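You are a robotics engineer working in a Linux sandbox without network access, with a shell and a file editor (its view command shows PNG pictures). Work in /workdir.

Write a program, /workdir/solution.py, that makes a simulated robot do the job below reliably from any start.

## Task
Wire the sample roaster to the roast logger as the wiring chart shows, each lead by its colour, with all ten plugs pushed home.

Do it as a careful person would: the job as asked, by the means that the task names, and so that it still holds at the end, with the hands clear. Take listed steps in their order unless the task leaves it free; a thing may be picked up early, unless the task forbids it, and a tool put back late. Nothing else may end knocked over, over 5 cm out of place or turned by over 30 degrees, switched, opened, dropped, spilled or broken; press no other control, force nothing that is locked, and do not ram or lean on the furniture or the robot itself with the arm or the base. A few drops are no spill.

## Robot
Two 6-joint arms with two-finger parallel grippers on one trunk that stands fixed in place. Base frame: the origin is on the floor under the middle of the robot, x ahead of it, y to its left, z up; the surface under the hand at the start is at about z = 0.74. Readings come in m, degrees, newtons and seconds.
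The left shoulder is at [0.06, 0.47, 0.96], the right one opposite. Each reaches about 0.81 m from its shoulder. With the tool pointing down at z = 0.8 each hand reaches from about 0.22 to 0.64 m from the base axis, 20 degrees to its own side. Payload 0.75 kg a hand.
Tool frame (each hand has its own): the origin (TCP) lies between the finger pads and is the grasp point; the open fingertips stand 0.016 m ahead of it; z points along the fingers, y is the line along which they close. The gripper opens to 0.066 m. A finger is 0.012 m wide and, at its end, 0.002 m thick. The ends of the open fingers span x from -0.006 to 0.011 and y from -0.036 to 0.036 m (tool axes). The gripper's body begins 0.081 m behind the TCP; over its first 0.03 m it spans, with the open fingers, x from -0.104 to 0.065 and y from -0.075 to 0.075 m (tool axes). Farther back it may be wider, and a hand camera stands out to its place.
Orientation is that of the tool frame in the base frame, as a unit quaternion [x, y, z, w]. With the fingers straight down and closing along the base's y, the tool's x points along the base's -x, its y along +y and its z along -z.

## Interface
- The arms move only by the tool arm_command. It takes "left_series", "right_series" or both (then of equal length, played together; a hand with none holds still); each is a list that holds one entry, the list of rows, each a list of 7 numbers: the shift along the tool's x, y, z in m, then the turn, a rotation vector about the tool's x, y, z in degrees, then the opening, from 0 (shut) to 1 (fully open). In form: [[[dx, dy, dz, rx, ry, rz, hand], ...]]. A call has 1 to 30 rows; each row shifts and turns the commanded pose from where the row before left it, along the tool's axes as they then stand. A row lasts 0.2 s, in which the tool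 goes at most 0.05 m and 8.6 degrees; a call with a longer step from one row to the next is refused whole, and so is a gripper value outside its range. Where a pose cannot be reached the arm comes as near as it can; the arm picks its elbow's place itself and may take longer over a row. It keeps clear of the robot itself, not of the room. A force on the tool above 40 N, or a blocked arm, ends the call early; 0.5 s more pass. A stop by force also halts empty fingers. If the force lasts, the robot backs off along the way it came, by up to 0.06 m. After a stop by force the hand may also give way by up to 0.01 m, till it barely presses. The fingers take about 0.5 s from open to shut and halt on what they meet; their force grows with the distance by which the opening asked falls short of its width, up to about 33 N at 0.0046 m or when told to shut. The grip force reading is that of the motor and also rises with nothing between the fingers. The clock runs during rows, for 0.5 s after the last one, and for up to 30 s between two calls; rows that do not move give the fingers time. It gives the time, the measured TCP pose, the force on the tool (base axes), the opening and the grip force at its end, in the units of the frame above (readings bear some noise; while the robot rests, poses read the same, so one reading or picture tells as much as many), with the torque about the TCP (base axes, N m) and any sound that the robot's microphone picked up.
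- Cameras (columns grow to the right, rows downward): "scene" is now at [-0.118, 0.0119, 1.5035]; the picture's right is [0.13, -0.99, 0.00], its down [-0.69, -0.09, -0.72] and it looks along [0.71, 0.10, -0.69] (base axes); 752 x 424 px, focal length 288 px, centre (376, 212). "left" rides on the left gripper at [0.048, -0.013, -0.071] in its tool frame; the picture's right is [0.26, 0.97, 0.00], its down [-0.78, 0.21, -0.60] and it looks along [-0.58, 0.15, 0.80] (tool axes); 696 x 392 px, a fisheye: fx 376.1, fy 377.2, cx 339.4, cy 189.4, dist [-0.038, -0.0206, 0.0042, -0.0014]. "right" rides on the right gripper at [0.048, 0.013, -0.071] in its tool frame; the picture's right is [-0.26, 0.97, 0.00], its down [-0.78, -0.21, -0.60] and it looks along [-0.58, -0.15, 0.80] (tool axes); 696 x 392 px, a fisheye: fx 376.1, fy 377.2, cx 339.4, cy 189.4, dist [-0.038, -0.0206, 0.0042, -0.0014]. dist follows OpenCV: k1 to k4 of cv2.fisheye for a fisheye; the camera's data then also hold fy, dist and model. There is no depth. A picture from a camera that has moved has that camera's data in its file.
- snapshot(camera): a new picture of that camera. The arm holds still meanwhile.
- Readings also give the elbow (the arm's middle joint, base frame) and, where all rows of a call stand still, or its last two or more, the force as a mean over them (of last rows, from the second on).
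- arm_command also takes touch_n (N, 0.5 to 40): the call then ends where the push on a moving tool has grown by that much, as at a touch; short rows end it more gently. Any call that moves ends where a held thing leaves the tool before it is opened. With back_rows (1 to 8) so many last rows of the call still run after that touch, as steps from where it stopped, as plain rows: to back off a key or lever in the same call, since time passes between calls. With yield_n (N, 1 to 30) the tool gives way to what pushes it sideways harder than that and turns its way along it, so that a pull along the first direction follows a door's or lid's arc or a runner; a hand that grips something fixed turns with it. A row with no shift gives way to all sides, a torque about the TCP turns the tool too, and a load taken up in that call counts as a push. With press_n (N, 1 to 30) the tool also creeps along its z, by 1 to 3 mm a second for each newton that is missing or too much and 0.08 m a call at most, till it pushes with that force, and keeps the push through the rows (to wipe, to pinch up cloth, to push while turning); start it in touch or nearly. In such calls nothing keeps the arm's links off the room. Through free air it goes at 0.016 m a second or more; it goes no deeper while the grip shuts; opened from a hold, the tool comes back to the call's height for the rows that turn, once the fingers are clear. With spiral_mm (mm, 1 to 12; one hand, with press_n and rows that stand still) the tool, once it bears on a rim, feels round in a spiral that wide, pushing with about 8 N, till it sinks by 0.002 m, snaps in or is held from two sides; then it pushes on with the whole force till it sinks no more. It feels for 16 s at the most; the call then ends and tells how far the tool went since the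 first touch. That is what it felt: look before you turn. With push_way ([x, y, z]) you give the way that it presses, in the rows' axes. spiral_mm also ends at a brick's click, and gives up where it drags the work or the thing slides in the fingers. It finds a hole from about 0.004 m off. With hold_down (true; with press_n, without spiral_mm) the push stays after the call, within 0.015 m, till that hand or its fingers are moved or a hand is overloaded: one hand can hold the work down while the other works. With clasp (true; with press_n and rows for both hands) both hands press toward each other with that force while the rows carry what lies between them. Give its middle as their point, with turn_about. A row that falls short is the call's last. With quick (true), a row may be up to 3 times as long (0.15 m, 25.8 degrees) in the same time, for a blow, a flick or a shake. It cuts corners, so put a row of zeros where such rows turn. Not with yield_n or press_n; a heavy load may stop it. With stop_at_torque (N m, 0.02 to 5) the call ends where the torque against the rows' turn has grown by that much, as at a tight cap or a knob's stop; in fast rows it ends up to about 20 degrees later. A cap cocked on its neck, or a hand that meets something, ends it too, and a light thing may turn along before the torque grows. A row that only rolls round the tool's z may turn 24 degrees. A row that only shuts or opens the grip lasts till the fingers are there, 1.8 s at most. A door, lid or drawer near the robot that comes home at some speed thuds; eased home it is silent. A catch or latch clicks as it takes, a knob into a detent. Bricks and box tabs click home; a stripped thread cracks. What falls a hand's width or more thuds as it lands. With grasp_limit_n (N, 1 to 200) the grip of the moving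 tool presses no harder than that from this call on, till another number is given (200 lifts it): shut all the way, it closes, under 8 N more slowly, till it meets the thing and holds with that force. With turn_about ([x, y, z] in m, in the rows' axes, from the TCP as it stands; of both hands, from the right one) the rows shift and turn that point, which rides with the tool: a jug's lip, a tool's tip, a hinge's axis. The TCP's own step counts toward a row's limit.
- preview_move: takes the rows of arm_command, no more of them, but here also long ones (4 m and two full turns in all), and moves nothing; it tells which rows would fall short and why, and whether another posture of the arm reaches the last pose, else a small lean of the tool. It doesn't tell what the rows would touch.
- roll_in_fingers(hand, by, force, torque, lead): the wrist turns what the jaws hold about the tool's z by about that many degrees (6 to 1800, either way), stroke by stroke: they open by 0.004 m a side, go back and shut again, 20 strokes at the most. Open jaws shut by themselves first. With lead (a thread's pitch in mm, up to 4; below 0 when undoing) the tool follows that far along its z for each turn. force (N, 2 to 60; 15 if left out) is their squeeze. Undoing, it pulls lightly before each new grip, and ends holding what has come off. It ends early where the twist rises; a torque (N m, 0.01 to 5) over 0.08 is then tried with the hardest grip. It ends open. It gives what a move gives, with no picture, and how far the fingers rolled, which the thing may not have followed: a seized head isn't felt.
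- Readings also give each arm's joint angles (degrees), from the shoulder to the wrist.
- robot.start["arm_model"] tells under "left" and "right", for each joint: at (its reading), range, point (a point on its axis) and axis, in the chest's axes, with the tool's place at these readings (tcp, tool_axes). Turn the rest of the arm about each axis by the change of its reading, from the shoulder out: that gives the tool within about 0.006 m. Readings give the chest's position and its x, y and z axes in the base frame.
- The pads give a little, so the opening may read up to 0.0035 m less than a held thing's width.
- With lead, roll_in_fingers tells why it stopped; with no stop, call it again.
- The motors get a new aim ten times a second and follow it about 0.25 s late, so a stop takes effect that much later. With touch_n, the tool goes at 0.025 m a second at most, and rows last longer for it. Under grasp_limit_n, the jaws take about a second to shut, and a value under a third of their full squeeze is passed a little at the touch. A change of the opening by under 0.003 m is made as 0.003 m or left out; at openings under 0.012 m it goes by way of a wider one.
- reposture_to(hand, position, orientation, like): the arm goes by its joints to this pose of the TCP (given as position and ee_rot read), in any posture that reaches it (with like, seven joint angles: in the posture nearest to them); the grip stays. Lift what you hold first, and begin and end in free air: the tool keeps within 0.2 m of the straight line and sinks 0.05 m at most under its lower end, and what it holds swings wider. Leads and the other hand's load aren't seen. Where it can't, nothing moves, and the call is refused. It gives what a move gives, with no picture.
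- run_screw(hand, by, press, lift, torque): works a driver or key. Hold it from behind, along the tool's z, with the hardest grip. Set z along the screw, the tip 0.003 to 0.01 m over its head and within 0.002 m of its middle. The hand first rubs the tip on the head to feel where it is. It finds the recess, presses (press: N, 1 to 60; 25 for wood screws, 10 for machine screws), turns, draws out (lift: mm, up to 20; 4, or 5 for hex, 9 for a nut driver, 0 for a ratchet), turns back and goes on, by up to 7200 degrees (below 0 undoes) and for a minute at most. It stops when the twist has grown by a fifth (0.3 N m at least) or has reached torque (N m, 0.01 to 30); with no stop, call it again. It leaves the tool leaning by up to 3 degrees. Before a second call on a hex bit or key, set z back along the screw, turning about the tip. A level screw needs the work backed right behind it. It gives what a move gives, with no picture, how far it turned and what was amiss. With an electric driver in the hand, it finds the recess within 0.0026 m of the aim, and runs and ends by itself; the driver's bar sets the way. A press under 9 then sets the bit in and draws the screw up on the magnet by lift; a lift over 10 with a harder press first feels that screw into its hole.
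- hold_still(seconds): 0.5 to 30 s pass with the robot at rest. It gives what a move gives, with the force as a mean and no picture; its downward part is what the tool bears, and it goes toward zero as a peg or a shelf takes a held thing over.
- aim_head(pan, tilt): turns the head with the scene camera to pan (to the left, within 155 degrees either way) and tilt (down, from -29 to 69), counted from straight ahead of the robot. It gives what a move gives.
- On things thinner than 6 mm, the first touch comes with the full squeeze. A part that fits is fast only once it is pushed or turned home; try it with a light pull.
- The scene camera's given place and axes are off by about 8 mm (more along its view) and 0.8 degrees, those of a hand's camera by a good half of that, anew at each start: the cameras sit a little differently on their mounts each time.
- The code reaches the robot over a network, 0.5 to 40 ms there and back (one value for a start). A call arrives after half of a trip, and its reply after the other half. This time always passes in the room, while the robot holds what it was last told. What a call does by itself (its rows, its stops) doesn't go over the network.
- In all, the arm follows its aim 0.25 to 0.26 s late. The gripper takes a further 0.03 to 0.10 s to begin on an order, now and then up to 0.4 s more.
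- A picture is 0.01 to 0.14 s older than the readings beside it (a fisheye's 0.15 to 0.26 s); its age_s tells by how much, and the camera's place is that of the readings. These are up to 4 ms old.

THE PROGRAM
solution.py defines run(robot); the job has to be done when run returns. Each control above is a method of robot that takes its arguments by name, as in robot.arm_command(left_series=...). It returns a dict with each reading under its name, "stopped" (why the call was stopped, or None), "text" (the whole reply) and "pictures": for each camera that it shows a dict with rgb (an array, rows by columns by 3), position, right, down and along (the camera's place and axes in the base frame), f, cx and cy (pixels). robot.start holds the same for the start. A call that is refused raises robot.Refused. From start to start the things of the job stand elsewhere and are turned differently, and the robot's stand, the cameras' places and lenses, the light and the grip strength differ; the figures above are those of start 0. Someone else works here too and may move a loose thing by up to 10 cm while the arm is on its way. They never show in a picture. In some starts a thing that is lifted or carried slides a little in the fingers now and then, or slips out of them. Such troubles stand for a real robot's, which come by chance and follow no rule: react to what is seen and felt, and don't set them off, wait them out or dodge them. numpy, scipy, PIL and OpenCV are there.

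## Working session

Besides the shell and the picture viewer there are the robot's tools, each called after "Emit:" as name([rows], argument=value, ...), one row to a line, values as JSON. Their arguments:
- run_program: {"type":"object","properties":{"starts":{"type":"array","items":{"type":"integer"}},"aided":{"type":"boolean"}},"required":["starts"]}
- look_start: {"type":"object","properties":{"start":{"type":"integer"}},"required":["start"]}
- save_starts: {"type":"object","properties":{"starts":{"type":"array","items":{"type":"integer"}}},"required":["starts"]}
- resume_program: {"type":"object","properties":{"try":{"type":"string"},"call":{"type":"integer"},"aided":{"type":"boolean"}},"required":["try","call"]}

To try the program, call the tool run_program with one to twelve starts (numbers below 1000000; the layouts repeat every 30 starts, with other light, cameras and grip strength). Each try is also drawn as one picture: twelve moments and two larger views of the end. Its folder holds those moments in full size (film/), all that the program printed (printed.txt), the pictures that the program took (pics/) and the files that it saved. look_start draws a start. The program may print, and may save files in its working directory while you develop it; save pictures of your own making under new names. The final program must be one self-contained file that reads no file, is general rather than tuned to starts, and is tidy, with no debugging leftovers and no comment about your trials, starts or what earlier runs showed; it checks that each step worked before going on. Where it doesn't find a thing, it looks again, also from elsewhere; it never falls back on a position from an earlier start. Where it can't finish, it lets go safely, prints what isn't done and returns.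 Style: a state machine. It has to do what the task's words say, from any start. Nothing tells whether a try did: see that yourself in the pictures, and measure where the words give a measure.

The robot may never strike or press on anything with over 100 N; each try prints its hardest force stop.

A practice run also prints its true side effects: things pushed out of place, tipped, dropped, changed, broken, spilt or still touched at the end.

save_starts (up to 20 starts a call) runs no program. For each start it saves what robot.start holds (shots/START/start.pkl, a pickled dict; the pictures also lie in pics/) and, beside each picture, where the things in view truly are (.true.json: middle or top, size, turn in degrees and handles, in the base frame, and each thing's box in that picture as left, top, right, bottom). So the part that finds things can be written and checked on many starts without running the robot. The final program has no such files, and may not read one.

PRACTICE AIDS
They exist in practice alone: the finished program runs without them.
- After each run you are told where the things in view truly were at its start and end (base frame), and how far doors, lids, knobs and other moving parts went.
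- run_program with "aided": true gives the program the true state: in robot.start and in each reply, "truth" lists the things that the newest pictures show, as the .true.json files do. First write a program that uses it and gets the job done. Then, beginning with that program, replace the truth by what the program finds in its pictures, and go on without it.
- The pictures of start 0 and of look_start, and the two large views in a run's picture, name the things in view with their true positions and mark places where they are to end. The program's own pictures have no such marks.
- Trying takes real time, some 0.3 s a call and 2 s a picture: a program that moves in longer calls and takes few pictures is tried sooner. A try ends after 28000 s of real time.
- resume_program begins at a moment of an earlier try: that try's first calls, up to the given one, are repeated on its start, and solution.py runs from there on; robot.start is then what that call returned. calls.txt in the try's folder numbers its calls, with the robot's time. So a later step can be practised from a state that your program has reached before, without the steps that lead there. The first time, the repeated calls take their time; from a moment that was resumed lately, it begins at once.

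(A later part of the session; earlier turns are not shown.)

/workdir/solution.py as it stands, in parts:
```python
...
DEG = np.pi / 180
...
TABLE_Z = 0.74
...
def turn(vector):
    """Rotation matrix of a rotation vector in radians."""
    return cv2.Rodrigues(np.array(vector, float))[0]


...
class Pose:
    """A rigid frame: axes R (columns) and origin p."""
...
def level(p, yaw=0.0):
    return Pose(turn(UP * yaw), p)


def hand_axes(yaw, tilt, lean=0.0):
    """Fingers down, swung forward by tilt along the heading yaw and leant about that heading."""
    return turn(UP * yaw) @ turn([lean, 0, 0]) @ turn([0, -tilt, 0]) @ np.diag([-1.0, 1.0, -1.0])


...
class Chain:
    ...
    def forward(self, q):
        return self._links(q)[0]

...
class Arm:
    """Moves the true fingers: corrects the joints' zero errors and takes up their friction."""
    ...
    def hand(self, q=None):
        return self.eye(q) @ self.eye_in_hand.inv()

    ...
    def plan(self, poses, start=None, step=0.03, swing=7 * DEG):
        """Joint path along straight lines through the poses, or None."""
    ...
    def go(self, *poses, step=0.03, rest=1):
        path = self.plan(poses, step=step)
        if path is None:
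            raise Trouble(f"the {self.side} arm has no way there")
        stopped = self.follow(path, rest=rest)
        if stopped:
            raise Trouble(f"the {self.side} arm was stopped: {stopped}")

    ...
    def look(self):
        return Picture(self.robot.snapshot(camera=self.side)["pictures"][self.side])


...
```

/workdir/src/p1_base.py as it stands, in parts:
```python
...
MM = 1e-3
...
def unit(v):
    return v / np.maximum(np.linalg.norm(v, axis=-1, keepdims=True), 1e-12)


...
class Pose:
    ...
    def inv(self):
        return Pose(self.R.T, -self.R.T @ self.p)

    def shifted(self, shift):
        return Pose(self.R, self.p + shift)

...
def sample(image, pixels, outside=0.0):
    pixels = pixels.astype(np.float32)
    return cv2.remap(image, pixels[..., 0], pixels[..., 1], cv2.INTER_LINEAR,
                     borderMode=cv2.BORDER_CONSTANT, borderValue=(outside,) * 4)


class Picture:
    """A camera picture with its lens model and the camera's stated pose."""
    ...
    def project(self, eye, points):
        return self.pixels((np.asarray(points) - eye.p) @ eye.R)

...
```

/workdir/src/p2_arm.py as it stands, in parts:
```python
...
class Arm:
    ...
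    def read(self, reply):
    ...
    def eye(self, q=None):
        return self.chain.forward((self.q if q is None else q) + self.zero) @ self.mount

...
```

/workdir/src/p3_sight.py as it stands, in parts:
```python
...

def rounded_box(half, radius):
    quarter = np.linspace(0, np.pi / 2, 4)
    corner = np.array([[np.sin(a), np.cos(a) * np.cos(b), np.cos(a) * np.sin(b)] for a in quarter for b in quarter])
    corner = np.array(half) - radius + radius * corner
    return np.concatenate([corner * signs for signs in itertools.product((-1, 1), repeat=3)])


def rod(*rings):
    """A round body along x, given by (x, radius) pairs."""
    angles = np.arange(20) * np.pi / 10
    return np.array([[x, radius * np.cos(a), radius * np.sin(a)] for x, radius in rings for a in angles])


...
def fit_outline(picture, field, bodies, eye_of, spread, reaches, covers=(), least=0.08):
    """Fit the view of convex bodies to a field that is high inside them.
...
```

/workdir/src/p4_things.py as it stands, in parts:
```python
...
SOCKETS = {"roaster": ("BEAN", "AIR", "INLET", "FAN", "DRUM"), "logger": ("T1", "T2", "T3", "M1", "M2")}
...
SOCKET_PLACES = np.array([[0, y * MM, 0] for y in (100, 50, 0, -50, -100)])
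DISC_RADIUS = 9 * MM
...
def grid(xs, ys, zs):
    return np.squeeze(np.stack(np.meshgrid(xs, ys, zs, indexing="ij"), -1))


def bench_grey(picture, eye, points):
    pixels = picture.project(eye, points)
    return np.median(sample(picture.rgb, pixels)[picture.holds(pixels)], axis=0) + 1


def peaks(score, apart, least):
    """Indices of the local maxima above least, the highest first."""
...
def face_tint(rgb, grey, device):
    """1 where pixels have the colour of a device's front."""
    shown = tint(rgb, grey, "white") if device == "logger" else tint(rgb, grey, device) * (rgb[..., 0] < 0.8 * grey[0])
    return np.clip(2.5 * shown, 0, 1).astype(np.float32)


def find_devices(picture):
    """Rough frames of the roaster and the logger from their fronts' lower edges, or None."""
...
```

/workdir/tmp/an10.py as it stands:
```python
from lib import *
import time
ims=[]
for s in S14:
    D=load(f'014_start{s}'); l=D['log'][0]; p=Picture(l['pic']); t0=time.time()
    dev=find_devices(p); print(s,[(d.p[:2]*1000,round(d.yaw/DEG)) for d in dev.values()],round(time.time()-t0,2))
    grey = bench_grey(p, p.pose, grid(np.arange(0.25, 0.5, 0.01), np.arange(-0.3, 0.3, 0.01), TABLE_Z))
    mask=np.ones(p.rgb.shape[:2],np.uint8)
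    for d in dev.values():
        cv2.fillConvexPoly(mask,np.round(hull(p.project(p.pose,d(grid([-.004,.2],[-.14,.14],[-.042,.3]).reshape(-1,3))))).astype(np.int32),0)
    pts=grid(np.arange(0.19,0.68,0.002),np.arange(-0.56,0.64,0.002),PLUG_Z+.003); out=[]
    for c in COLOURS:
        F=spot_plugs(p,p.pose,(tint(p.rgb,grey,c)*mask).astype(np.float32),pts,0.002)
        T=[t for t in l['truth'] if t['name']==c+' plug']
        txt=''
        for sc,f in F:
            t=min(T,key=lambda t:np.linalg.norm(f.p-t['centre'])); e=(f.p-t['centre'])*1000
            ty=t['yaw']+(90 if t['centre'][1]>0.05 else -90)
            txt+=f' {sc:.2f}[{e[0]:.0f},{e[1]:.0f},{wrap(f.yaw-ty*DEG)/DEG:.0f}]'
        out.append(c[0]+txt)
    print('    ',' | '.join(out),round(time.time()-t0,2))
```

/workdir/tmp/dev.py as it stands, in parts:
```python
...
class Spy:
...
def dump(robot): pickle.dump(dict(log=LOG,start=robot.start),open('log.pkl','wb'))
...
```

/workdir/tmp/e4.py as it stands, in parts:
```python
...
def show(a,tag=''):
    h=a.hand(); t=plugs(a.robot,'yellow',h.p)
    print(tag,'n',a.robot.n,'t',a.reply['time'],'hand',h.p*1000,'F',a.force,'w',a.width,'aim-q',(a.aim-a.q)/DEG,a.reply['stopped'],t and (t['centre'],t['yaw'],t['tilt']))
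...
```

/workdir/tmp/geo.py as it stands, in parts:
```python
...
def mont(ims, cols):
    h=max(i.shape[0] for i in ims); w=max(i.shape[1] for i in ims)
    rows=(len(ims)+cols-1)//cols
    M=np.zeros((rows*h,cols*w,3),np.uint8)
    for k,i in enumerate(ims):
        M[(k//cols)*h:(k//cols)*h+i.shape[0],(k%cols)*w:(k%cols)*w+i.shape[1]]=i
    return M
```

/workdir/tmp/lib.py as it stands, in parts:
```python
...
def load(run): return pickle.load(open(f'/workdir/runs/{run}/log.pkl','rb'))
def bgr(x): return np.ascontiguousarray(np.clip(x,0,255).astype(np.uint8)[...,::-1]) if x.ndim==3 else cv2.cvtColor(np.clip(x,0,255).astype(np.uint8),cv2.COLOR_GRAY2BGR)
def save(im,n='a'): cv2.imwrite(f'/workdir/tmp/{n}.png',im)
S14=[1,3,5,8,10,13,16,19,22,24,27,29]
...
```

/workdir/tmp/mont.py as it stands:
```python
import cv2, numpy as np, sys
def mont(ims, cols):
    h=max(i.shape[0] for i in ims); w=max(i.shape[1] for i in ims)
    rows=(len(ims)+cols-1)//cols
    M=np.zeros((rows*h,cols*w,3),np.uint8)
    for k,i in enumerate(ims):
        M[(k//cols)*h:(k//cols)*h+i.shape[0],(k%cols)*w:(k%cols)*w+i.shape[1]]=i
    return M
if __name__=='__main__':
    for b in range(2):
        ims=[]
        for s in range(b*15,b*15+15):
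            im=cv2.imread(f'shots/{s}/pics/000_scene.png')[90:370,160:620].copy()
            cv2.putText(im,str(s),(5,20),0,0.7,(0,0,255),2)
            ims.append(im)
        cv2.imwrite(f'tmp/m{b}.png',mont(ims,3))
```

View /workdir/tmp/a.png

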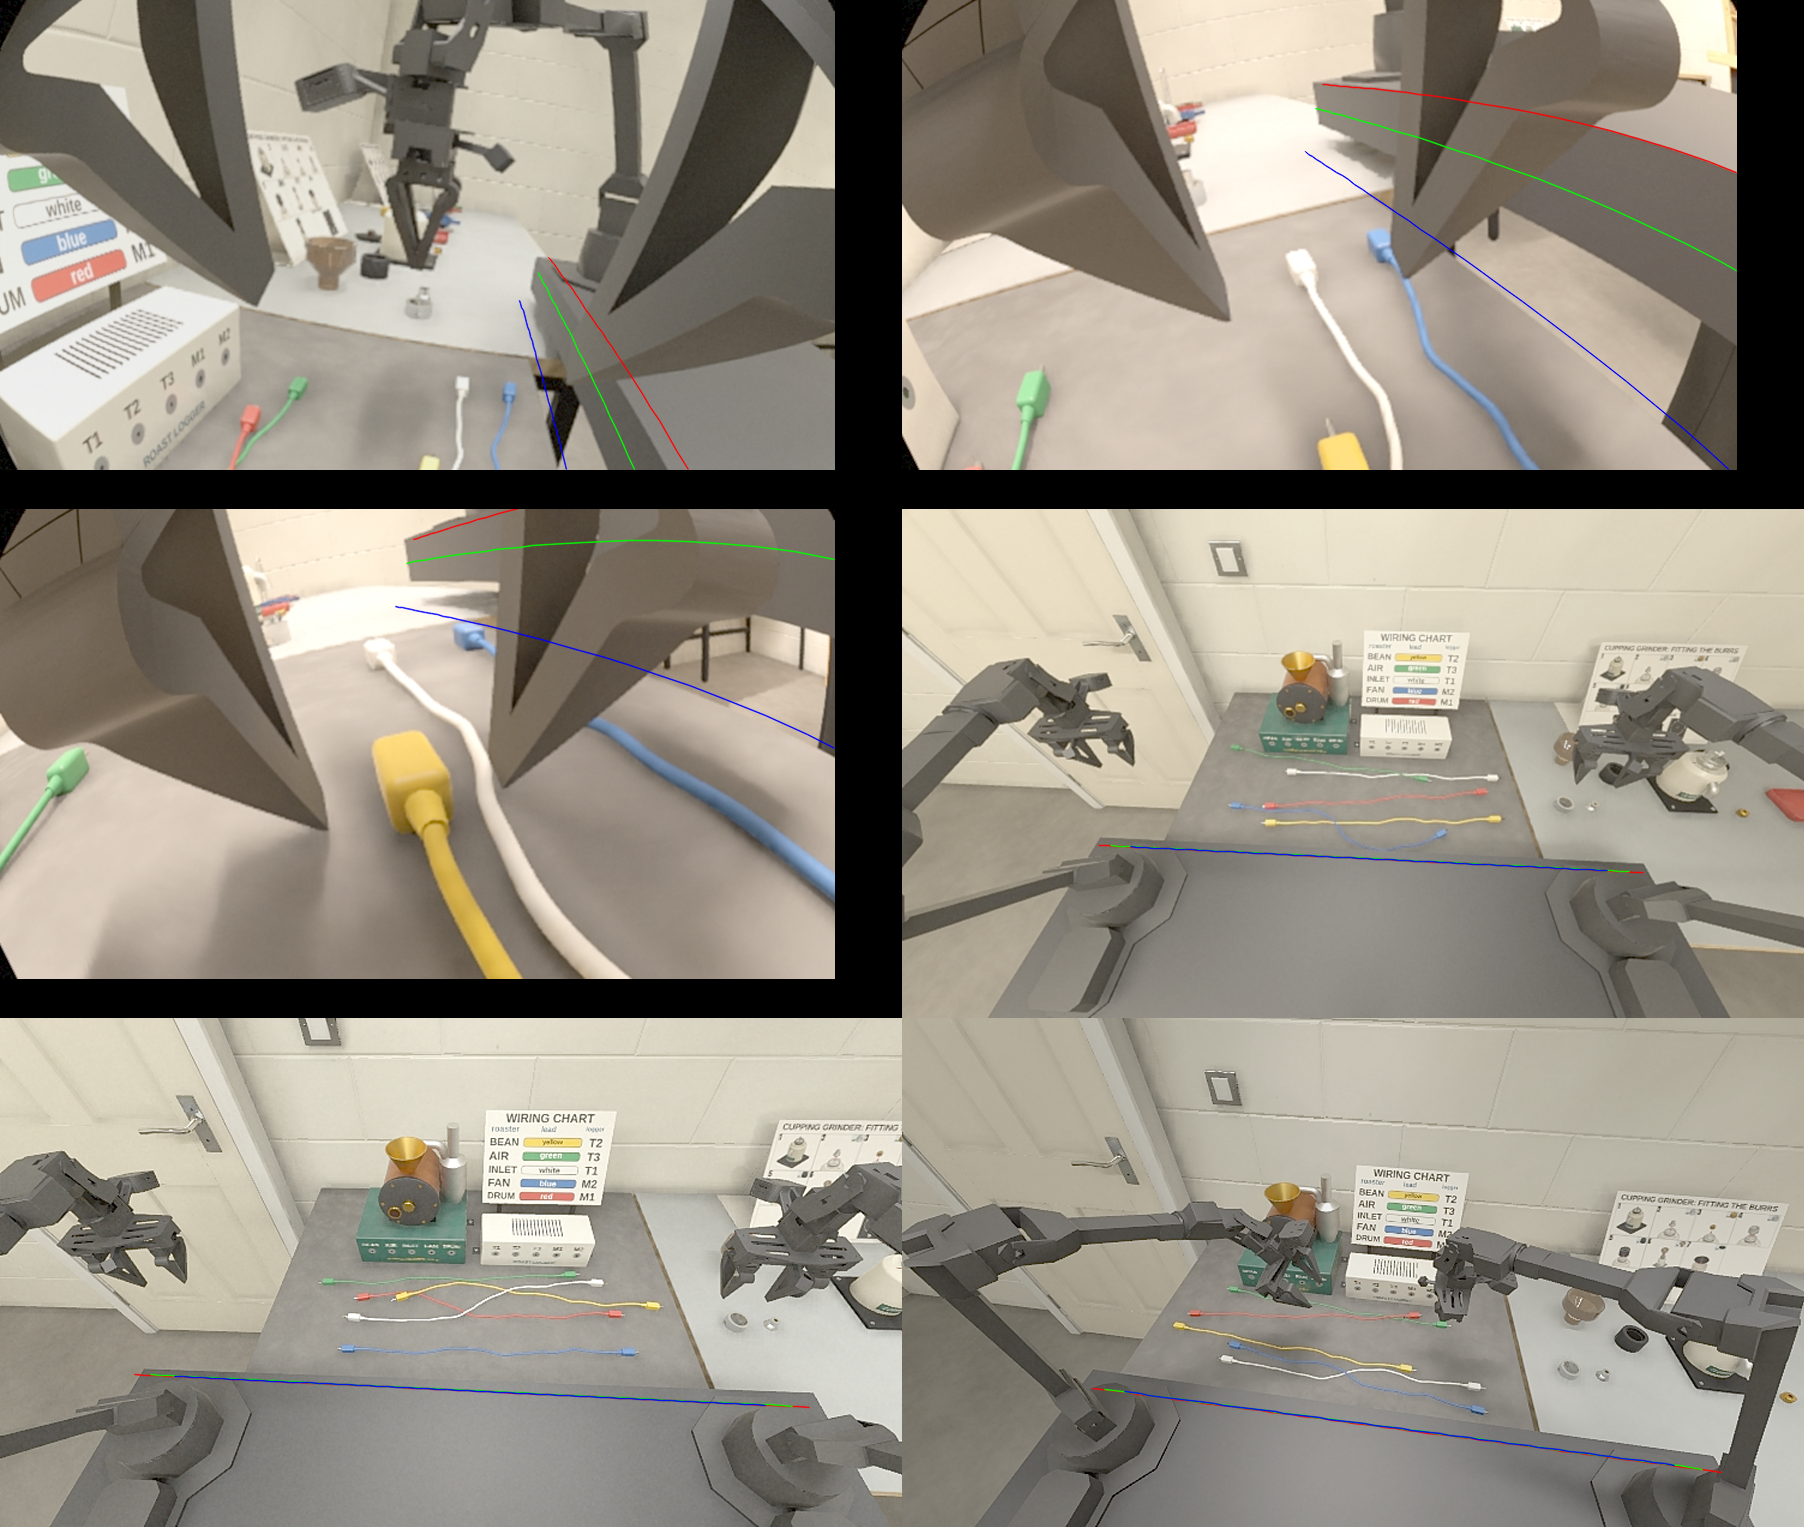

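```bash
cd /workdir; python - <<'EOF'
s=open('src/p3_sight.py').read()
old=s[s.index('HUES = '):s.index('def rounded_box')]
new='''# Colours as multiples of the bench's grey.
SHADES = {"yellow": (2.3, 2.0, 0.7), "green": (0.77, 1.55, 1.03), "red": (2.0, 0.78, 0.72),
          "blue": (0.75, 1.2, 2.0), "white": (2.2, 2.2, 2.2), "roaster": (0.32, 0.63, 0.57)}


def chroma(rgb):
    return rgb @ np.array([1, np.exp(2j * np.pi / 3), np.exp(-2j * np.pi / 3)], np.complex64)


def tint(rgb, grey, colour):
    """How strongly pixels show a colour: about 1 at full, 0 on the bench."""
    ceiling = 250 / grey.max()
    balanced, shade = np.minimum(rgb / grey, ceiling), np.array(SHADES[colour])
    clipped = np.minimum(shade, ceiling)
    if colour == "white":
        shown = (balanced.min(-1) - 1 - np.maximum(np.abs(chroma(balanced)) - 0.35, 0)) / (clipped[0] - 1)
    else:
        hue = chroma(shade) / abs(chroma(shade)) + chroma(clipped) / abs(chroma(clipped))
        part = chroma(balanced) * abs(hue) / hue / abs(chroma(clipped))
        shown = np.maximum(part.real - 2.5 * np.maximum(np.abs(part.imag) - 0.17 * part.real, 0), 0)
    return shown.astype(np.float32)


'''
s=s.replace(old,new); open('src/p3_sight.py','w').write(s)
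s=open('src/p4_things.py').read()
s+='''

def disc_field(picture, device):
    """High on a socket's disc, low on the front round it."""
    red = np.log(cv2.GaussianBlur(picture.rgb[..., 0], (0, 0), 0.6) + 12)
    return red if device == "roaster" else -red


def spot_discs(picture, eye, device):
    """Socket discs in the plane of a device's front; eye is in the device's frame."""
    points = grid(0, np.arange(-0.2, 0.2, MM), np.arange(-0.08, 0.08, MM))
    front = sample(disc_field(picture, device), picture.project(eye, points))
    score = np.zeros_like(front)
    for radius in DISC_RADIUS / MM * np.array([0.78, 0.88, 1, 1.13, 1.28]):
        steps = np.arange(-int(1.45 * radius), int(1.45 * radius) + 1)
        distance = np.hypot(steps[:, None], steps)
        ring = ((distance < steps[-1] + 0.3) & (distance > 0.45 * radius)).astype(np.float32)
        disc = np.clip(radius - distance + 0.5, 0, 1)
        disc = (disc - np.average(disc, weights=ring)) * ring
        spread = cv2.filter2D(front ** 2, -1, ring) - cv2.filter2D(front, -1, ring) ** 2 / ring.sum()
        match = cv2.filter2D(front, -1, disc / np.linalg.norm(disc))
        score = np.maximum(score, match / np.sqrt(np.maximum(spread, 0) + ring.sum() * 0.03 ** 2))
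    return [points[top] for top in peaks(score.astype(np.float32), 21, 0.7)]


def fit_disc(picture, eye, device, place, covers=(), reaches=(6, 3, 2), spread=3 * MM):
    """The pixel of a disc's middle near a place, and the share of its rim that was found."""
    ray = unit(place - eye.p)
    across = np.linalg.svd(ray[None])[2]

    def eye_of(x):
        return eye.shifted(-place - x @ across)

    x, share = fit_outline(picture, disc_field(picture, device), [rod((0, DISC_RADIUS))], eye_of,
                           np.array([5, 1, 1]) * spread, reaches, covers)
    return picture.project(eye_of(x), np.zeros(3)), share


def sight_sockets(picture, eye, device, grey, doubt):
    """{index: pixel} of the sockets in view; doubt is how far off the eye's aim may be."""
    discs = spot_discs(picture, eye, device)
    front = face_tint(picture.rgb, grey, device)
    inside = grid(0, np.linspace(-0.12, 0.12, 25), [-0.018, 0.012]).reshape(-1, 3)
    beside = grid(0, [-0.16, -0.148, 0.148, 0.16], np.linspace(-0.03, 0.02, 6)).reshape(-1, 3)
    best = (-np.inf, {})
    for disc, place in itertools.product(discs, SOCKET_PLACES):
        shift = disc - place
        if np.linalg.norm(shift) > doubt:
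            continue
        gaps = np.linalg.norm((SOCKET_PLACES + shift)[:, None] - np.array(discs), axis=-1)
        near = 0.003 + 0.16 * np.linalg.norm(SOCKET_PLACES - place, axis=1)
        pairs = {k: discs[gaps[k].argmin()] for k in range(5) if gaps[k].min() < near[k]}
        match = [sample(front, picture.project(eye, part + shift)[None]).mean() for part in (inside, beside)]
        best = max(best, (len(pairs) + 4 * (match[0] - match[1]), pairs), key=lambda item: item[0])
    fits = {k: fit_disc(picture, eye, device, disc) for k, disc in best[1].items()}
    return {k: pixel for k, (pixel, share) in fits.items() if share > 0.75}
'''
open('src/p4_things.py','w').write(s)
s=open('src/p3_sight.py').read()
s=s.replace("angles = np.arange(20) * np.pi / 10","angles = np.arange(36) * np.pi / 18"); open('src/p3_sight.py','w').write(s)
EOF
cat > tmp/an14.py <<'EOF'
from lib import *
import time
ims=[]
for s in S14:
    D=load(f'014_start{s}'); dev=find_devices(Picture(D['log'][0]['pic']))
    for l,name in zip(D['log'][1:],SOCKETS):
        p=Picture(l['pic']); t0=time.time(); eye=dev[name].inv()@p.pose
        grey=bench_grey(p,eye,grid(np.arange(-.2,-.04,.01),np.arange(-.12,.12,.01),-.042))
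        S=sight_sockets(p,eye,name,grey,0.09)
        im=bgr(255*(p.rgb/255)**.7)[::-1,::-1].copy()
        for u in p.project(eye,SOCKET_PLACES): cv2.circle(im,(695-int(u[0]),391-int(u[1])),3,(255,0,0),-1)
        for k,u in S.items(): cv2.circle(im,(695-int(u[0]),391-int(u[1])),2,(0,0,255),-1); cv2.putText(im,str(k),(695-int(u[0])-5,391-int(u[1])+30),0,.8,(0,0,255),2)
        ims.append(im[100:340,170:640]); print(s,name,list(S),round(time.time()-t0,2),end='; ')
save(mont(ims,4))
EOF
cd tmp; python an14.py; python an10.py | grep -A1 '^27'
```

```text
1 roaster [0, 3, 4] 0.11; 1 logger [1, 2, 3] 0.13; 3 roaster [0, 1, 2, 3] 0.13; 3 logger [1, 2, 3] 0.13; 5 roaster [1, 2, 3, 4] 0.12; 5 logger [0, 1] 0.13; 8 roaster [] 0.11; 8 logger [] 0.13; 10 roaster [0, 1] 0.14; 10 logger [2, 3] 0.19; 13 roaster [0, 1, 2, 3] 0.14; 13 logger [0, 1, 2] 0.13; 16 roaster [1, 2, 3] 0.11; 16 logger [1, 2, 3, 4] 0.14; 19 roaster [] 0.13; 19 logger [0, 1, 2, 3] 0.13; 22 roaster [0, 1, 2, 3] 0.12; 22 logger [1, 2, 3] 0.12; 24 roaster [1, 2] 0.1; 24 logger [0, 1, 2, 3, 4] 0.16; 27 roaster [1, 2] 0.18; 27 logger [] 0.2; 29 roaster [] 0.11; 29 logger [0, 1, 2, 3, 4] 0.15; 27 [(array([558., 215.]), -1), (array([ 552., -103.]), -1)] 0.39
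     y 0.52[8,21,-0] 0.42[0,65,175] 0.41[20,15,-6] 0.36[-20,157,-5] 0.33[56,-249,-1] 0.31[50,-193,174] | g 0.61[14,17,2] 0.59[28,20,-6] | w 0.82[10,18,-0] 0.69[21,18,-5] 0.35[385,270,95] 0.31[52,-118,-100] 0.28[134,-118,90] 0.25[172,-118,90] | b 0.73[11,17,3] 0.69[24,21,0] 0.46[13,63,173] 0.43[29,253,-7] 0.42[23,171,-172] 0.42[37,295,-17] | r 0.69[26,18,-7] 0.64[9,14,1] 0.45[9,62,-179] 0.41[5,106,-174] 0.37[1,154,-9] 0.37[7,186,171] 1.59
```

View /workdir/tmp/a.png

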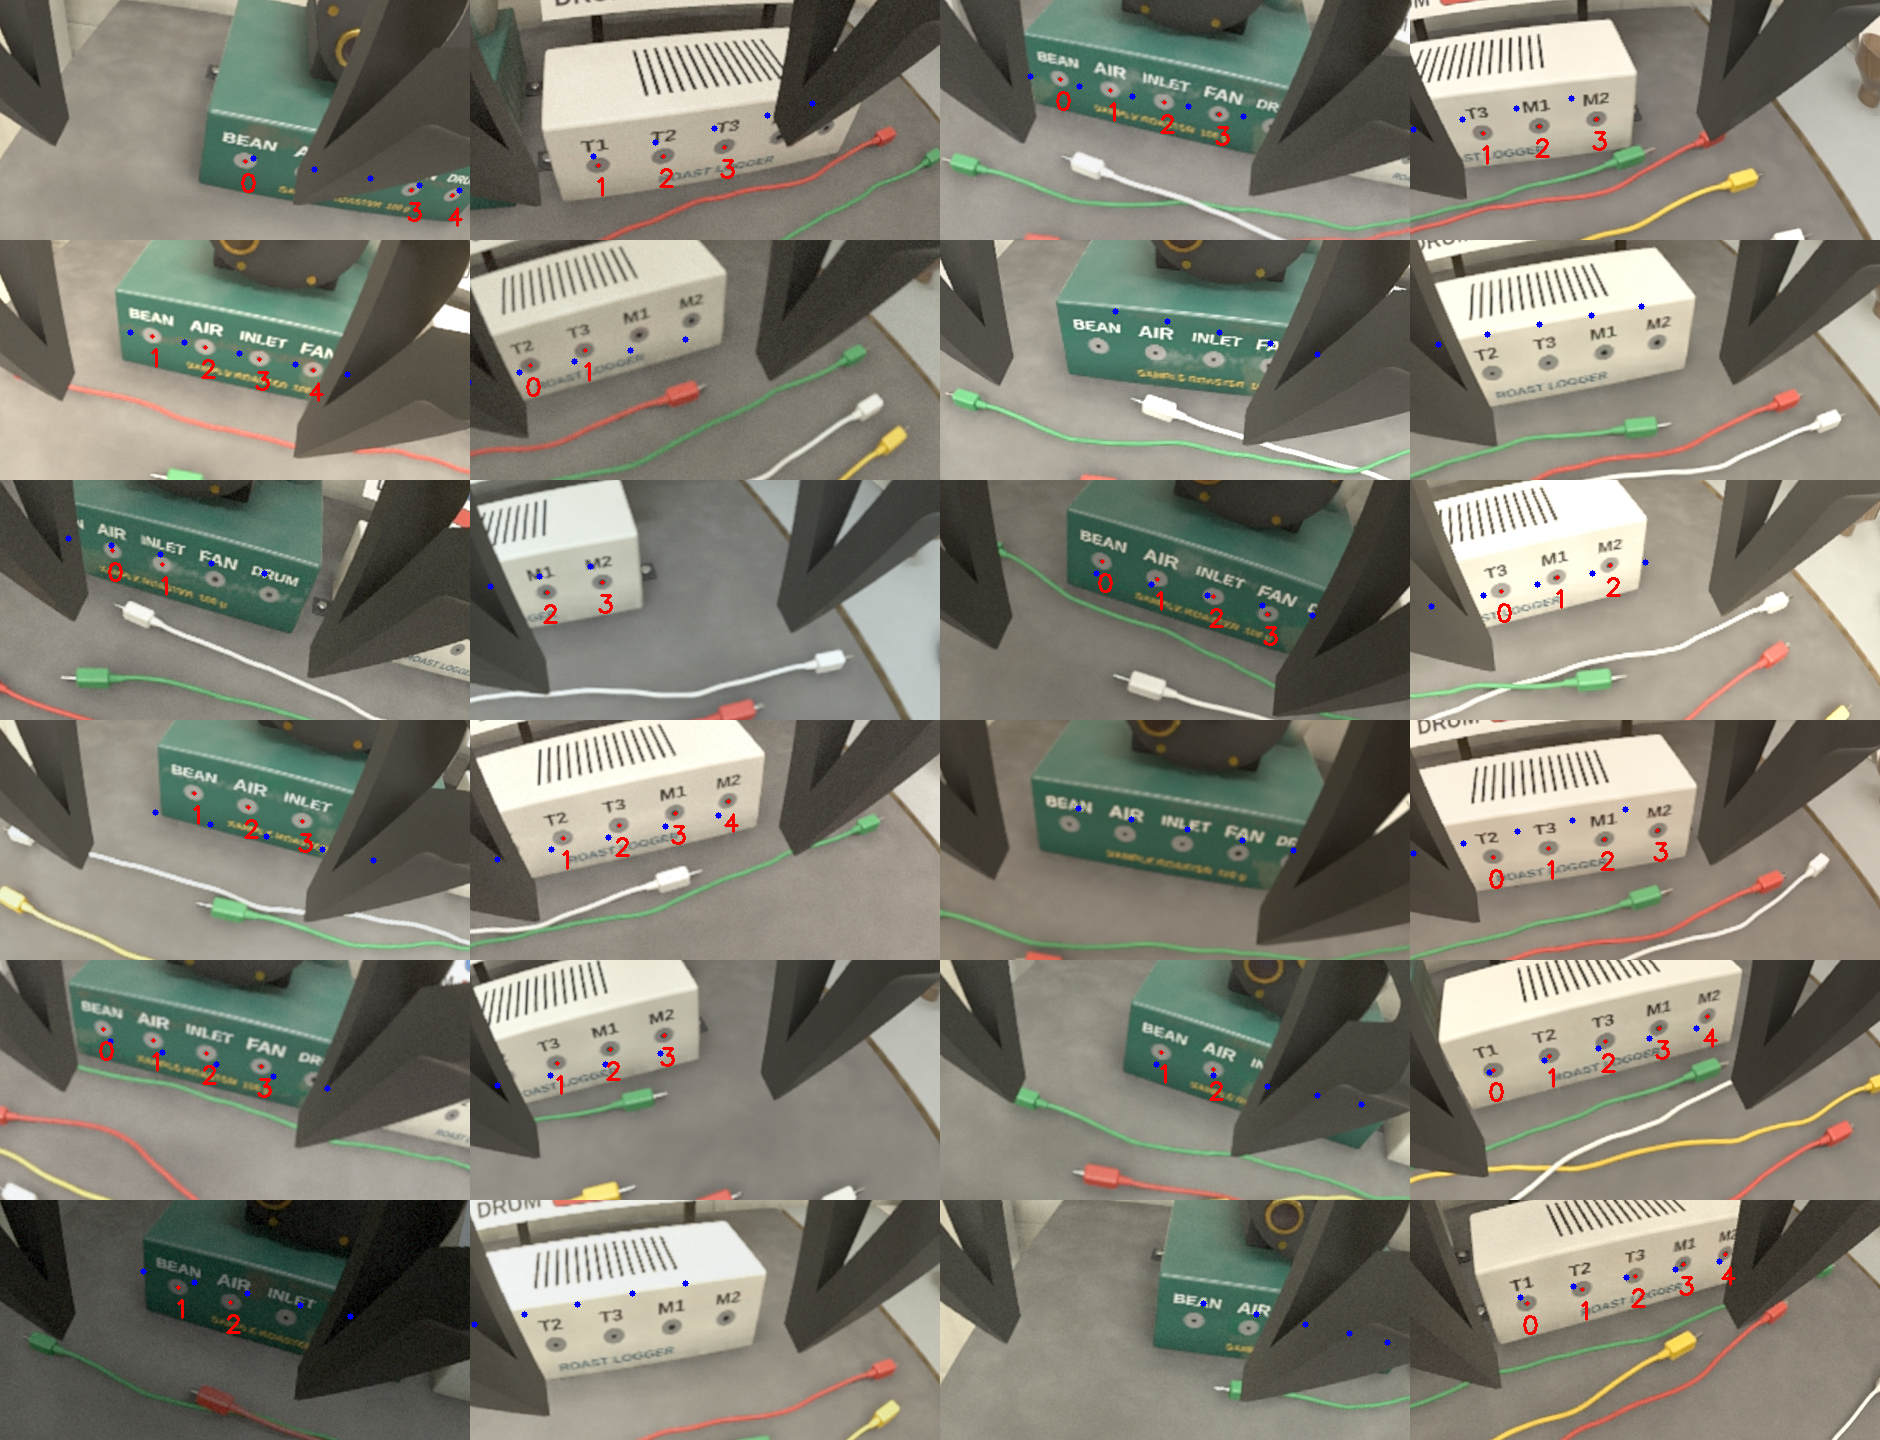

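```bash
cd /workdir; python - <<'EOF'
s=open('src/p4_things.py').read()
s=s[:s.index('def sight_sockets')]
s+='''def whole_row(discs):
    """Five of the discs that stand evenly in a row, from left to right, or None."""
    for first, last in itertools.permutations(discs, 2):
        if 0.15 < first[1] - last[1] < 0.27 and abs(first[2] - last[2]) < 0.04:
            gaps = np.linalg.norm(np.linspace(first, last, 5)[:, None] - np.array(discs), axis=-1)
            if gaps.min(1).max() < 7 * MM:
                return [discs[k] for k in gaps.argmin(1)]
    return None


def sight_sockets(picture, eye, device, doubt):
    """{index: pixel} of the sockets in view. With no bound for the eye's error, all five must show."""
    discs = spot_discs(picture, eye, device)
    if doubt is None:
        pairs = enumerate(whole_row(discs) or [])
    else:
        pairs = [(k, disc) for k, place in enumerate(SOCKET_PLACES) for disc in discs
                 if np.linalg.norm(disc - place) < doubt]
    fits = {k: fit_disc(picture, eye, device, disc) for k, disc in pairs}
    return {k: pixel for k, (pixel, share) in fits.items() if share > 0.7}


# ---------------------------------------------------------------- keeping clear

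def mirrored(*points):
    return np.array([[x, y * a, z] for x, y, z in points for a in (-1, 1)]) * MM


HAND_BODY = np.concatenate([
    mirrored(*[(x, y, z) for x in (-20, 20) for y in (15, 35, 55, 76) for z in (-81, -105)]),
    mirrored((64, 28, -72), (64, 0, -72), (45, 28, -70), (64, 28, -100)),
    mirrored(*[(x, y, z) for x, z in ((-75, -110), (-108, -104), (-108, -135), (-70, -150)) for y in (8, 25)]),
    mirrored(*[(x, 35, z) for x in (-35, 35) for z in (-130, -170, -215)])])
FINGER_BULK = mirrored((-6, 2, 16), (6, 2, 16), (-9, 10, -5), (10, 11, -5), (-14, 20, -28), (15, 20, -28),
                       (-19, 27, -50), (19, 27, -50), (-20, 27, -70), (20, 27, -70))
BLOCKS = {"platform": [((-300, -620, 0), (182, 620, 834))],
          "roaster": [((0, -134, -42), (220, 134, 44)), ((28, -75, 44), (220, 95, 300)),
                      ((110, -134, 44), (220, 0, 300))],
          "logger": [((0, -134, -42), (115, 134, 44)), ((115, -165, -42), (220, 165, 330))]}


def clearance(hand, opening, frames):
    """The least distance from the hand to the devices and the robot's platform."""
    fingers = FINGER_BULK + np.sign(FINGER_BULK) * [0, opening / 2, 0]
    points = hand(np.concatenate([HAND_BODY, fingers]))
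    least = points[:len(HAND_BODY), 2].min() - TABLE_Z
    for name, frame in {"platform": Pose(), **frames}.items():
        local = frame.inv()(points)
        for low, high in np.array(BLOCKS[name]) * MM:
            outside = np.maximum(low - local, local - high)
            gaps = np.linalg.norm(np.maximum(outside, 0), axis=1) + np.minimum(outside.max(1), 0)
            least = min(least, gaps.min())
    return least
'''
s=s.replace("np.arange(-0.08, 0.08, MM))","np.arange(-0.1, 0.1, MM))")
open('src/p4_things.py','w').write(s)
EOF
cat > src/p5_calib.py <<'EOF'
# ---------------------------------------------------------------- an arm's own errors

def finger(side, opening):
    """The last stretch of one finger as a convex body in the hand's frame."""
    corners = np.array([[-5.2, 0, 16], [5.2, 0, 16], [-8.1, 0, -8], [8.1, 0, -8], [-10, 10.5, -8], [10, 10.5, -8]])
    return (corners * MM + [0, opening / 2 + 0.55 * MM, 0]) * [1, side, 1]


class Calibration:
    """Fits an arm's joint zeros, its camera's mount and its device's place to sightings of the sockets."""

    SPREAD = np.r_[np.array([0.5, 0.5, 0.5, 2.5, 2.5, 2.5]) * DEG, [0.5 * DEG] * 3, [5 * MM] * 3,
                   20 * MM, 20 * MM, 0.3 * MM, 2 * DEG]

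    def __init__(self, arm, rough_device):
        self.arm, self.rough_device, self.device = arm, rough_device, rough_device
        self.rough_mount = arm.mount
        self.spread, self.x, self.views = self.SPREAD.copy(), np.zeros(len(self.SPREAD)), []

    def _unpack(self, x):
        mount = Pose(turn(x[6:9]) @ self.rough_mount.R, self.rough_mount.p + x[9:12])
        return x[:6], mount, level(self.rough_device.p + x[12:15], self.rough_device.yaw + x[15])

    def misses(self, x):
        zero, mount, device = self._unpack(x)
        return np.concatenate([(picture.project(self.arm.chain.forward(q + zero) @ mount, device(SOCKET_PLACES[list(seen)]))
                                - list(seen.values())).ravel() for picture, q, seen in self.views])

    def add(self, picture, seen):
        self.views.append((picture, self.arm.q, seen))
        self.solve()

    def solve(self):
        def residuals(scaled):
            misses = self.misses(scaled * self.spread) / 0.6
            return np.r_[misses / (1 + (misses / 3) ** 2) ** 0.25, scaled]

        self.x = least_squares(residuals, self.x / self.spread, method="lm").x * self.spread
        self.arm.zero, self.arm.mount, self.device = self._unpack(self.x)
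        self.arm.eye_in_hand = self.arm.mount


def viewpoint(arm, point, heading, tilt, lean, distance):
    """The hand's pose from which a point shows just below the fingertips."""
    axes = hand_axes(heading, tilt, lean)
    return Pose(axes, point - axes @ (arm.mount.p * [1, 0, 1] + distance * np.array([-0.36, 0, 0.93])))
EOF
cat > tmp/e8.py <<'EOF'
def run(robot):
    robot=Spy(robot)
    L,R=Arm(robot,'left'),Arm(robot,'right')
    park={L:Pose(hand_axes(0,0),[0.27,0.48,1.03]),R:Pose(hand_axes(0,0),[0.27,-0.45,1.03])}
    for a in (L,R): a.go(park[a])
    robot.aim_head(pan=3,tilt=50); dev=find_devices(Picture(robot.snapshot(camera='scene')['pictures']['scene']))
    for a,name in ((L,'roaster'),(R,'logger')):
        C=Calibration(a,dev[name]); s=a.sign; out=[]
        for y in (0,0.04,-0.04):
            a.go(C.device@viewpoint(a,np.array([0,y,0]),0,35*DEG,0,0.33),rest=2); p=a.look()
            seen=sight_sockets(p,C.device.inv()@a.eye(),name,None); out.append(len(seen))
            if len(seen)==5: C.add(p,seen); break
        else: print('no row'); a.go(park[a]); continue
        for y,h,t,l,d in ((0,0,32,20,.22),(0,0,12,0,.24),(-.03,-35,30,0,.2),(.06,0,32,0,.13),(-.06,0,32,25,.13),(.05,25,45,-15,.17),(.07,50,25,0,.2)):
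            g=C.device@viewpoint(a,np.array([0,s*y,0]),s*h*DEG,t*DEG,-s*l*DEG,d)
            cl=clearance(g,0.066,{**dev,name:C.device})
            if cl<0.015 or a.plan([g]) is None: out.append(('skip',round(cl,3))); continue
            a.go(g,rest=2); p=a.look()
            seen=sight_sockets(p,C.device.inv()@a.eye(),name,0.02); out.append(len(seen))
            if seen: C.add(p,seen)
        print(name,out,'rms %.2f'%C.misses(C.x).std(),a.zero/DEG,a.mount.p*1000,C.device.p*1000,'%.1f'%(C.device.yaw/DEG))
        a.go(park[a])
    dump(robot)
EOF
cat > build.sh <<'EOF'
#!/bin/bash
cd /workdir; for f in src/p*.py; do cat $f; echo; echo; done > solution.py; if [ -n "$1" ]; then cat tmp/dev.py tmp/$1.py >> solution.py; fi
EOF
chmod +x build.sh; ./build.sh e8
```

```text
(no output)
```

Emit:
run_program(starts=[0,27,8], aided=true)

```text
start 0: the program crashed; ended at 21 s after 13 calls; force stops 0; side effects: none; picture: runs/015_start0/film.png
truly, at the start (base frame, m): yellow lead middle [0.346, 0.24, 0.743]; yellow plug middle [0.366, 0.542, 0.747], turned -4.0 degrees; yellow plug middle [0.326, -0.063, 0.747], turned -4.0 degrees; green lead middle [0.491, 0.148, 0.743]; green plug middle [0.513, 0.45, 0.747], turned -4.0 degrees; green plug middle [0.471, -0.154, 0.747], turned 1.0 degrees; white lead middle [0.294, 0.078, 0.743]; white plug middle [0.288, 0.377, 0.747], turned -3.0 degrees; white plug middle [0.301, -0.221, 0.747], turned -1.0 degrees; blue lead middle [0.289, 0.075, 0.744]; blue plug middle [0.33, 0.371, 0.747], turned -8.0 degrees; blue plug middle [0.246, -0.221, 0.747], turned -7.0 degrees; red lead middle [0.451, 0.22, 0.743]; red plug middle [0.413, 0.519, 0.747], turned 7.0 degrees; red plug middle [0.492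, -0.078, 0.747], turned 11.0 degrees
truly, at the end (base frame, m): yellow lead middle [0.346, 0.24, 0.743]; yellow plug middle [0.366, 0.542, 0.747], turned -4.0 degrees; yellow plug middle [0.326, -0.063, 0.747], turned -4.0 degrees; green lead middle [0.491, 0.148, 0.743]; green plug middle [0.513, 0.45, 0.747], turned -4.0 degrees; green plug middle [0.471, -0.154, 0.747], turned 1.0 degrees; white lead middle [0.294, 0.078, 0.743]; white plug middle [0.288, 0.377, 0.747], turned -3.0 degrees; white plug middle [0.301, -0.221, 0.747], turned -1.0 degrees; blue lead middle [0.289, 0.075, 0.744]; blue plug middle [0.33, 0.371, 0.747], turned -8.0 degrees; blue plug middle [0.246, -0.221, 0.747], turned -7.0 degrees; red lead middle [0.451, 0.22, 0.743]; red plug middle [0.413, 0.519, 0.747], turned 7.0 degrees; red plug middle [0.492, -0.078, 0.747], turned 11.0 degrees
no row
Traceback (most recent call last):
  File "solution.py", line 694, in run
    a.go(C.device@viewpoint(a,np.array([0,y,0]),0,35*DEG,0,0.33),rest=2); p=a.look()
    ~~~~^^^^^^^^^^^^^^^^^^^^^^^^^^^^^^^^^^^^^^^^^^^^^^^^^^^^^^^^^^^^^^^^
  File "solution.py", line 288, in go
    raise Trouble(f"the {self.side} arm has no way there")
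<run_path>.Trouble: the right arm has no way there

start 27: the program ran to its end; ended at 27 s after 18 calls; force stops 0; side effects: none; picture: runs/015_start27/film.png
truly, at the start (base frame, m): yellow lead middle [0.357, -0.041, 0.743]; yellow plug middle [0.302, 0.257, 0.747], turned 11.0 degrees; yellow plug middle [0.412, -0.339, 0.747], turned 10.0 degrees; green lead middle [0.448, 0.097, 0.744]; green plug middle [0.454, 0.4, 0.747], turned 1.0 degrees; green plug middle [0.424, -0.205, 0.747], turned -7.0 degrees; white lead middle [0.285, -0.021, 0.743]; white plug middle [0.235, 0.278, 0.747], turned 10.0 degrees; white plug middle [0.336, -0.32, 0.747], turned 10.0 degrees; blue lead middle [0.307, 0.038, 0.744]; blue plug middle [0.334, 0.337, 0.747], turned -5.0 degrees; blue plug middle [0.279, -0.261, 0.747], turned -3.0 degrees; red lead middle [0.451, -0.068, 0.743]; red plug middle [0.458, 0.232, 0.75], turned -8.0 degrees; red plug middle [0.459, -0.368, 0.747], turned -1.0 degrees
truly, at the end (base frame, m): yellow lead middle [0.357, -0.041, 0.743]; yellow plug middle [0.302, 0.257, 0.747], turned 11.0 degrees; yellow plug middle [0.412, -0.339, 0.747], turned 10.0 degrees; green lead middle [0.448, 0.097, 0.744]; green plug middle [0.454, 0.4, 0.747], turned 1.0 degrees; green plug middle [0.424, -0.205, 0.747], turned -7.0 degrees; white lead middle [0.285, -0.021, 0.743]; white plug middle [0.235, 0.278, 0.747], turned 10.0 degrees; white plug middle [0.336, -0.32, 0.747], turned 10.0 degrees; blue lead middle [0.307, 0.038, 0.744]; blue plug middle [0.334, 0.337, 0.747], turned -5.0 degrees; blue plug middle [0.279, -0.261, 0.747], turned -3.0 degrees; red lead middle [0.451, -0.068, 0.743]; red plug middle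 [0.458, 0.232, 0.75], turned -8.0 degrees; red plug middle [0.459, -0.368, 0.747], turned -1.0 degrees; new ring burr middle [0.376, -0.55, 0.751], turned -90.0 degrees
no row
no row

start 8: the program ran to its end; ended at 27 s after 18 calls; force stops 0; side effects: none; picture: runs/015_start8/film.png
truly, at the start (base frame, m): yellow lead middle [0.311, 0.002, 0.743]; yellow plug middle [0.303, 0.298, 0.747], turned -7.0 degrees; yellow plug middle [0.323, -0.294, 0.747], turned -7.0 degrees; green lead middle [0.474, 0.116, 0.743]; green plug middle [0.48, 0.417, 0.747], turned -5.0 degrees; green plug middle [0.475, -0.183, 0.747], turned -9.0 degrees; white lead middle [0.449, -0.059, 0.744]; white plug middle [0.507, 0.238, 0.747], turned -15.0 degrees; white plug middle [0.42, -0.36, 0.747], turned -3.0 degrees; blue lead middle [0.346, 0.162, 0.744]; blue plug middle [0.396, 0.457, 0.747], turned -10.0 degrees; blue plug middle [0.272, -0.128, 0.747], turned -11.0 degrees; red lead middle [0.439, -0.029, 0.743]; red plug middle [0.423, 0.27, 0.747], turned 3.0 degrees; red plug middle [0.459, -0.327, 0.747], turned 2.0 degrees
truly, at the end (base frame, m): yellow lead middle [0.311, 0.002, 0.743]; yellow plug middle [0.303, 0.298, 0.747], turned -7.0 degrees; yellow plug middle [0.323, -0.294, 0.747], turned -7.0 degrees; green lead middle [0.474, 0.116, 0.743]; green plug middle [0.48, 0.417, 0.747], turned -5.0 degrees; green plug middle [0.475, -0.183, 0.747], turned -9.0 degrees; white lead middle [0.449, -0.059, 0.744]; white plug middle [0.507, 0.238, 0.747], turned -15.0 degrees; white plug middle [0.42, -0.36, 0.747], turned -3.0 degrees; blue lead middle [0.346, 0.162, 0.744]; blue plug middle [0.396, 0.457, 0.747], turned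 -10.0 degrees; blue plug middle [0.272, -0.128, 0.747], turned -11.0 degrees; red lead middle [0.439, -0.029, 0.743]; red plug middle [0.423, 0.27, 0.747], turned 3.0 degrees; red plug middle [0.459, -0.327, 0.747], turned 2.0 degrees; new ring burr middle [0.376, -0.55, 0.751], turned -90.0 degrees
no row
no row
```

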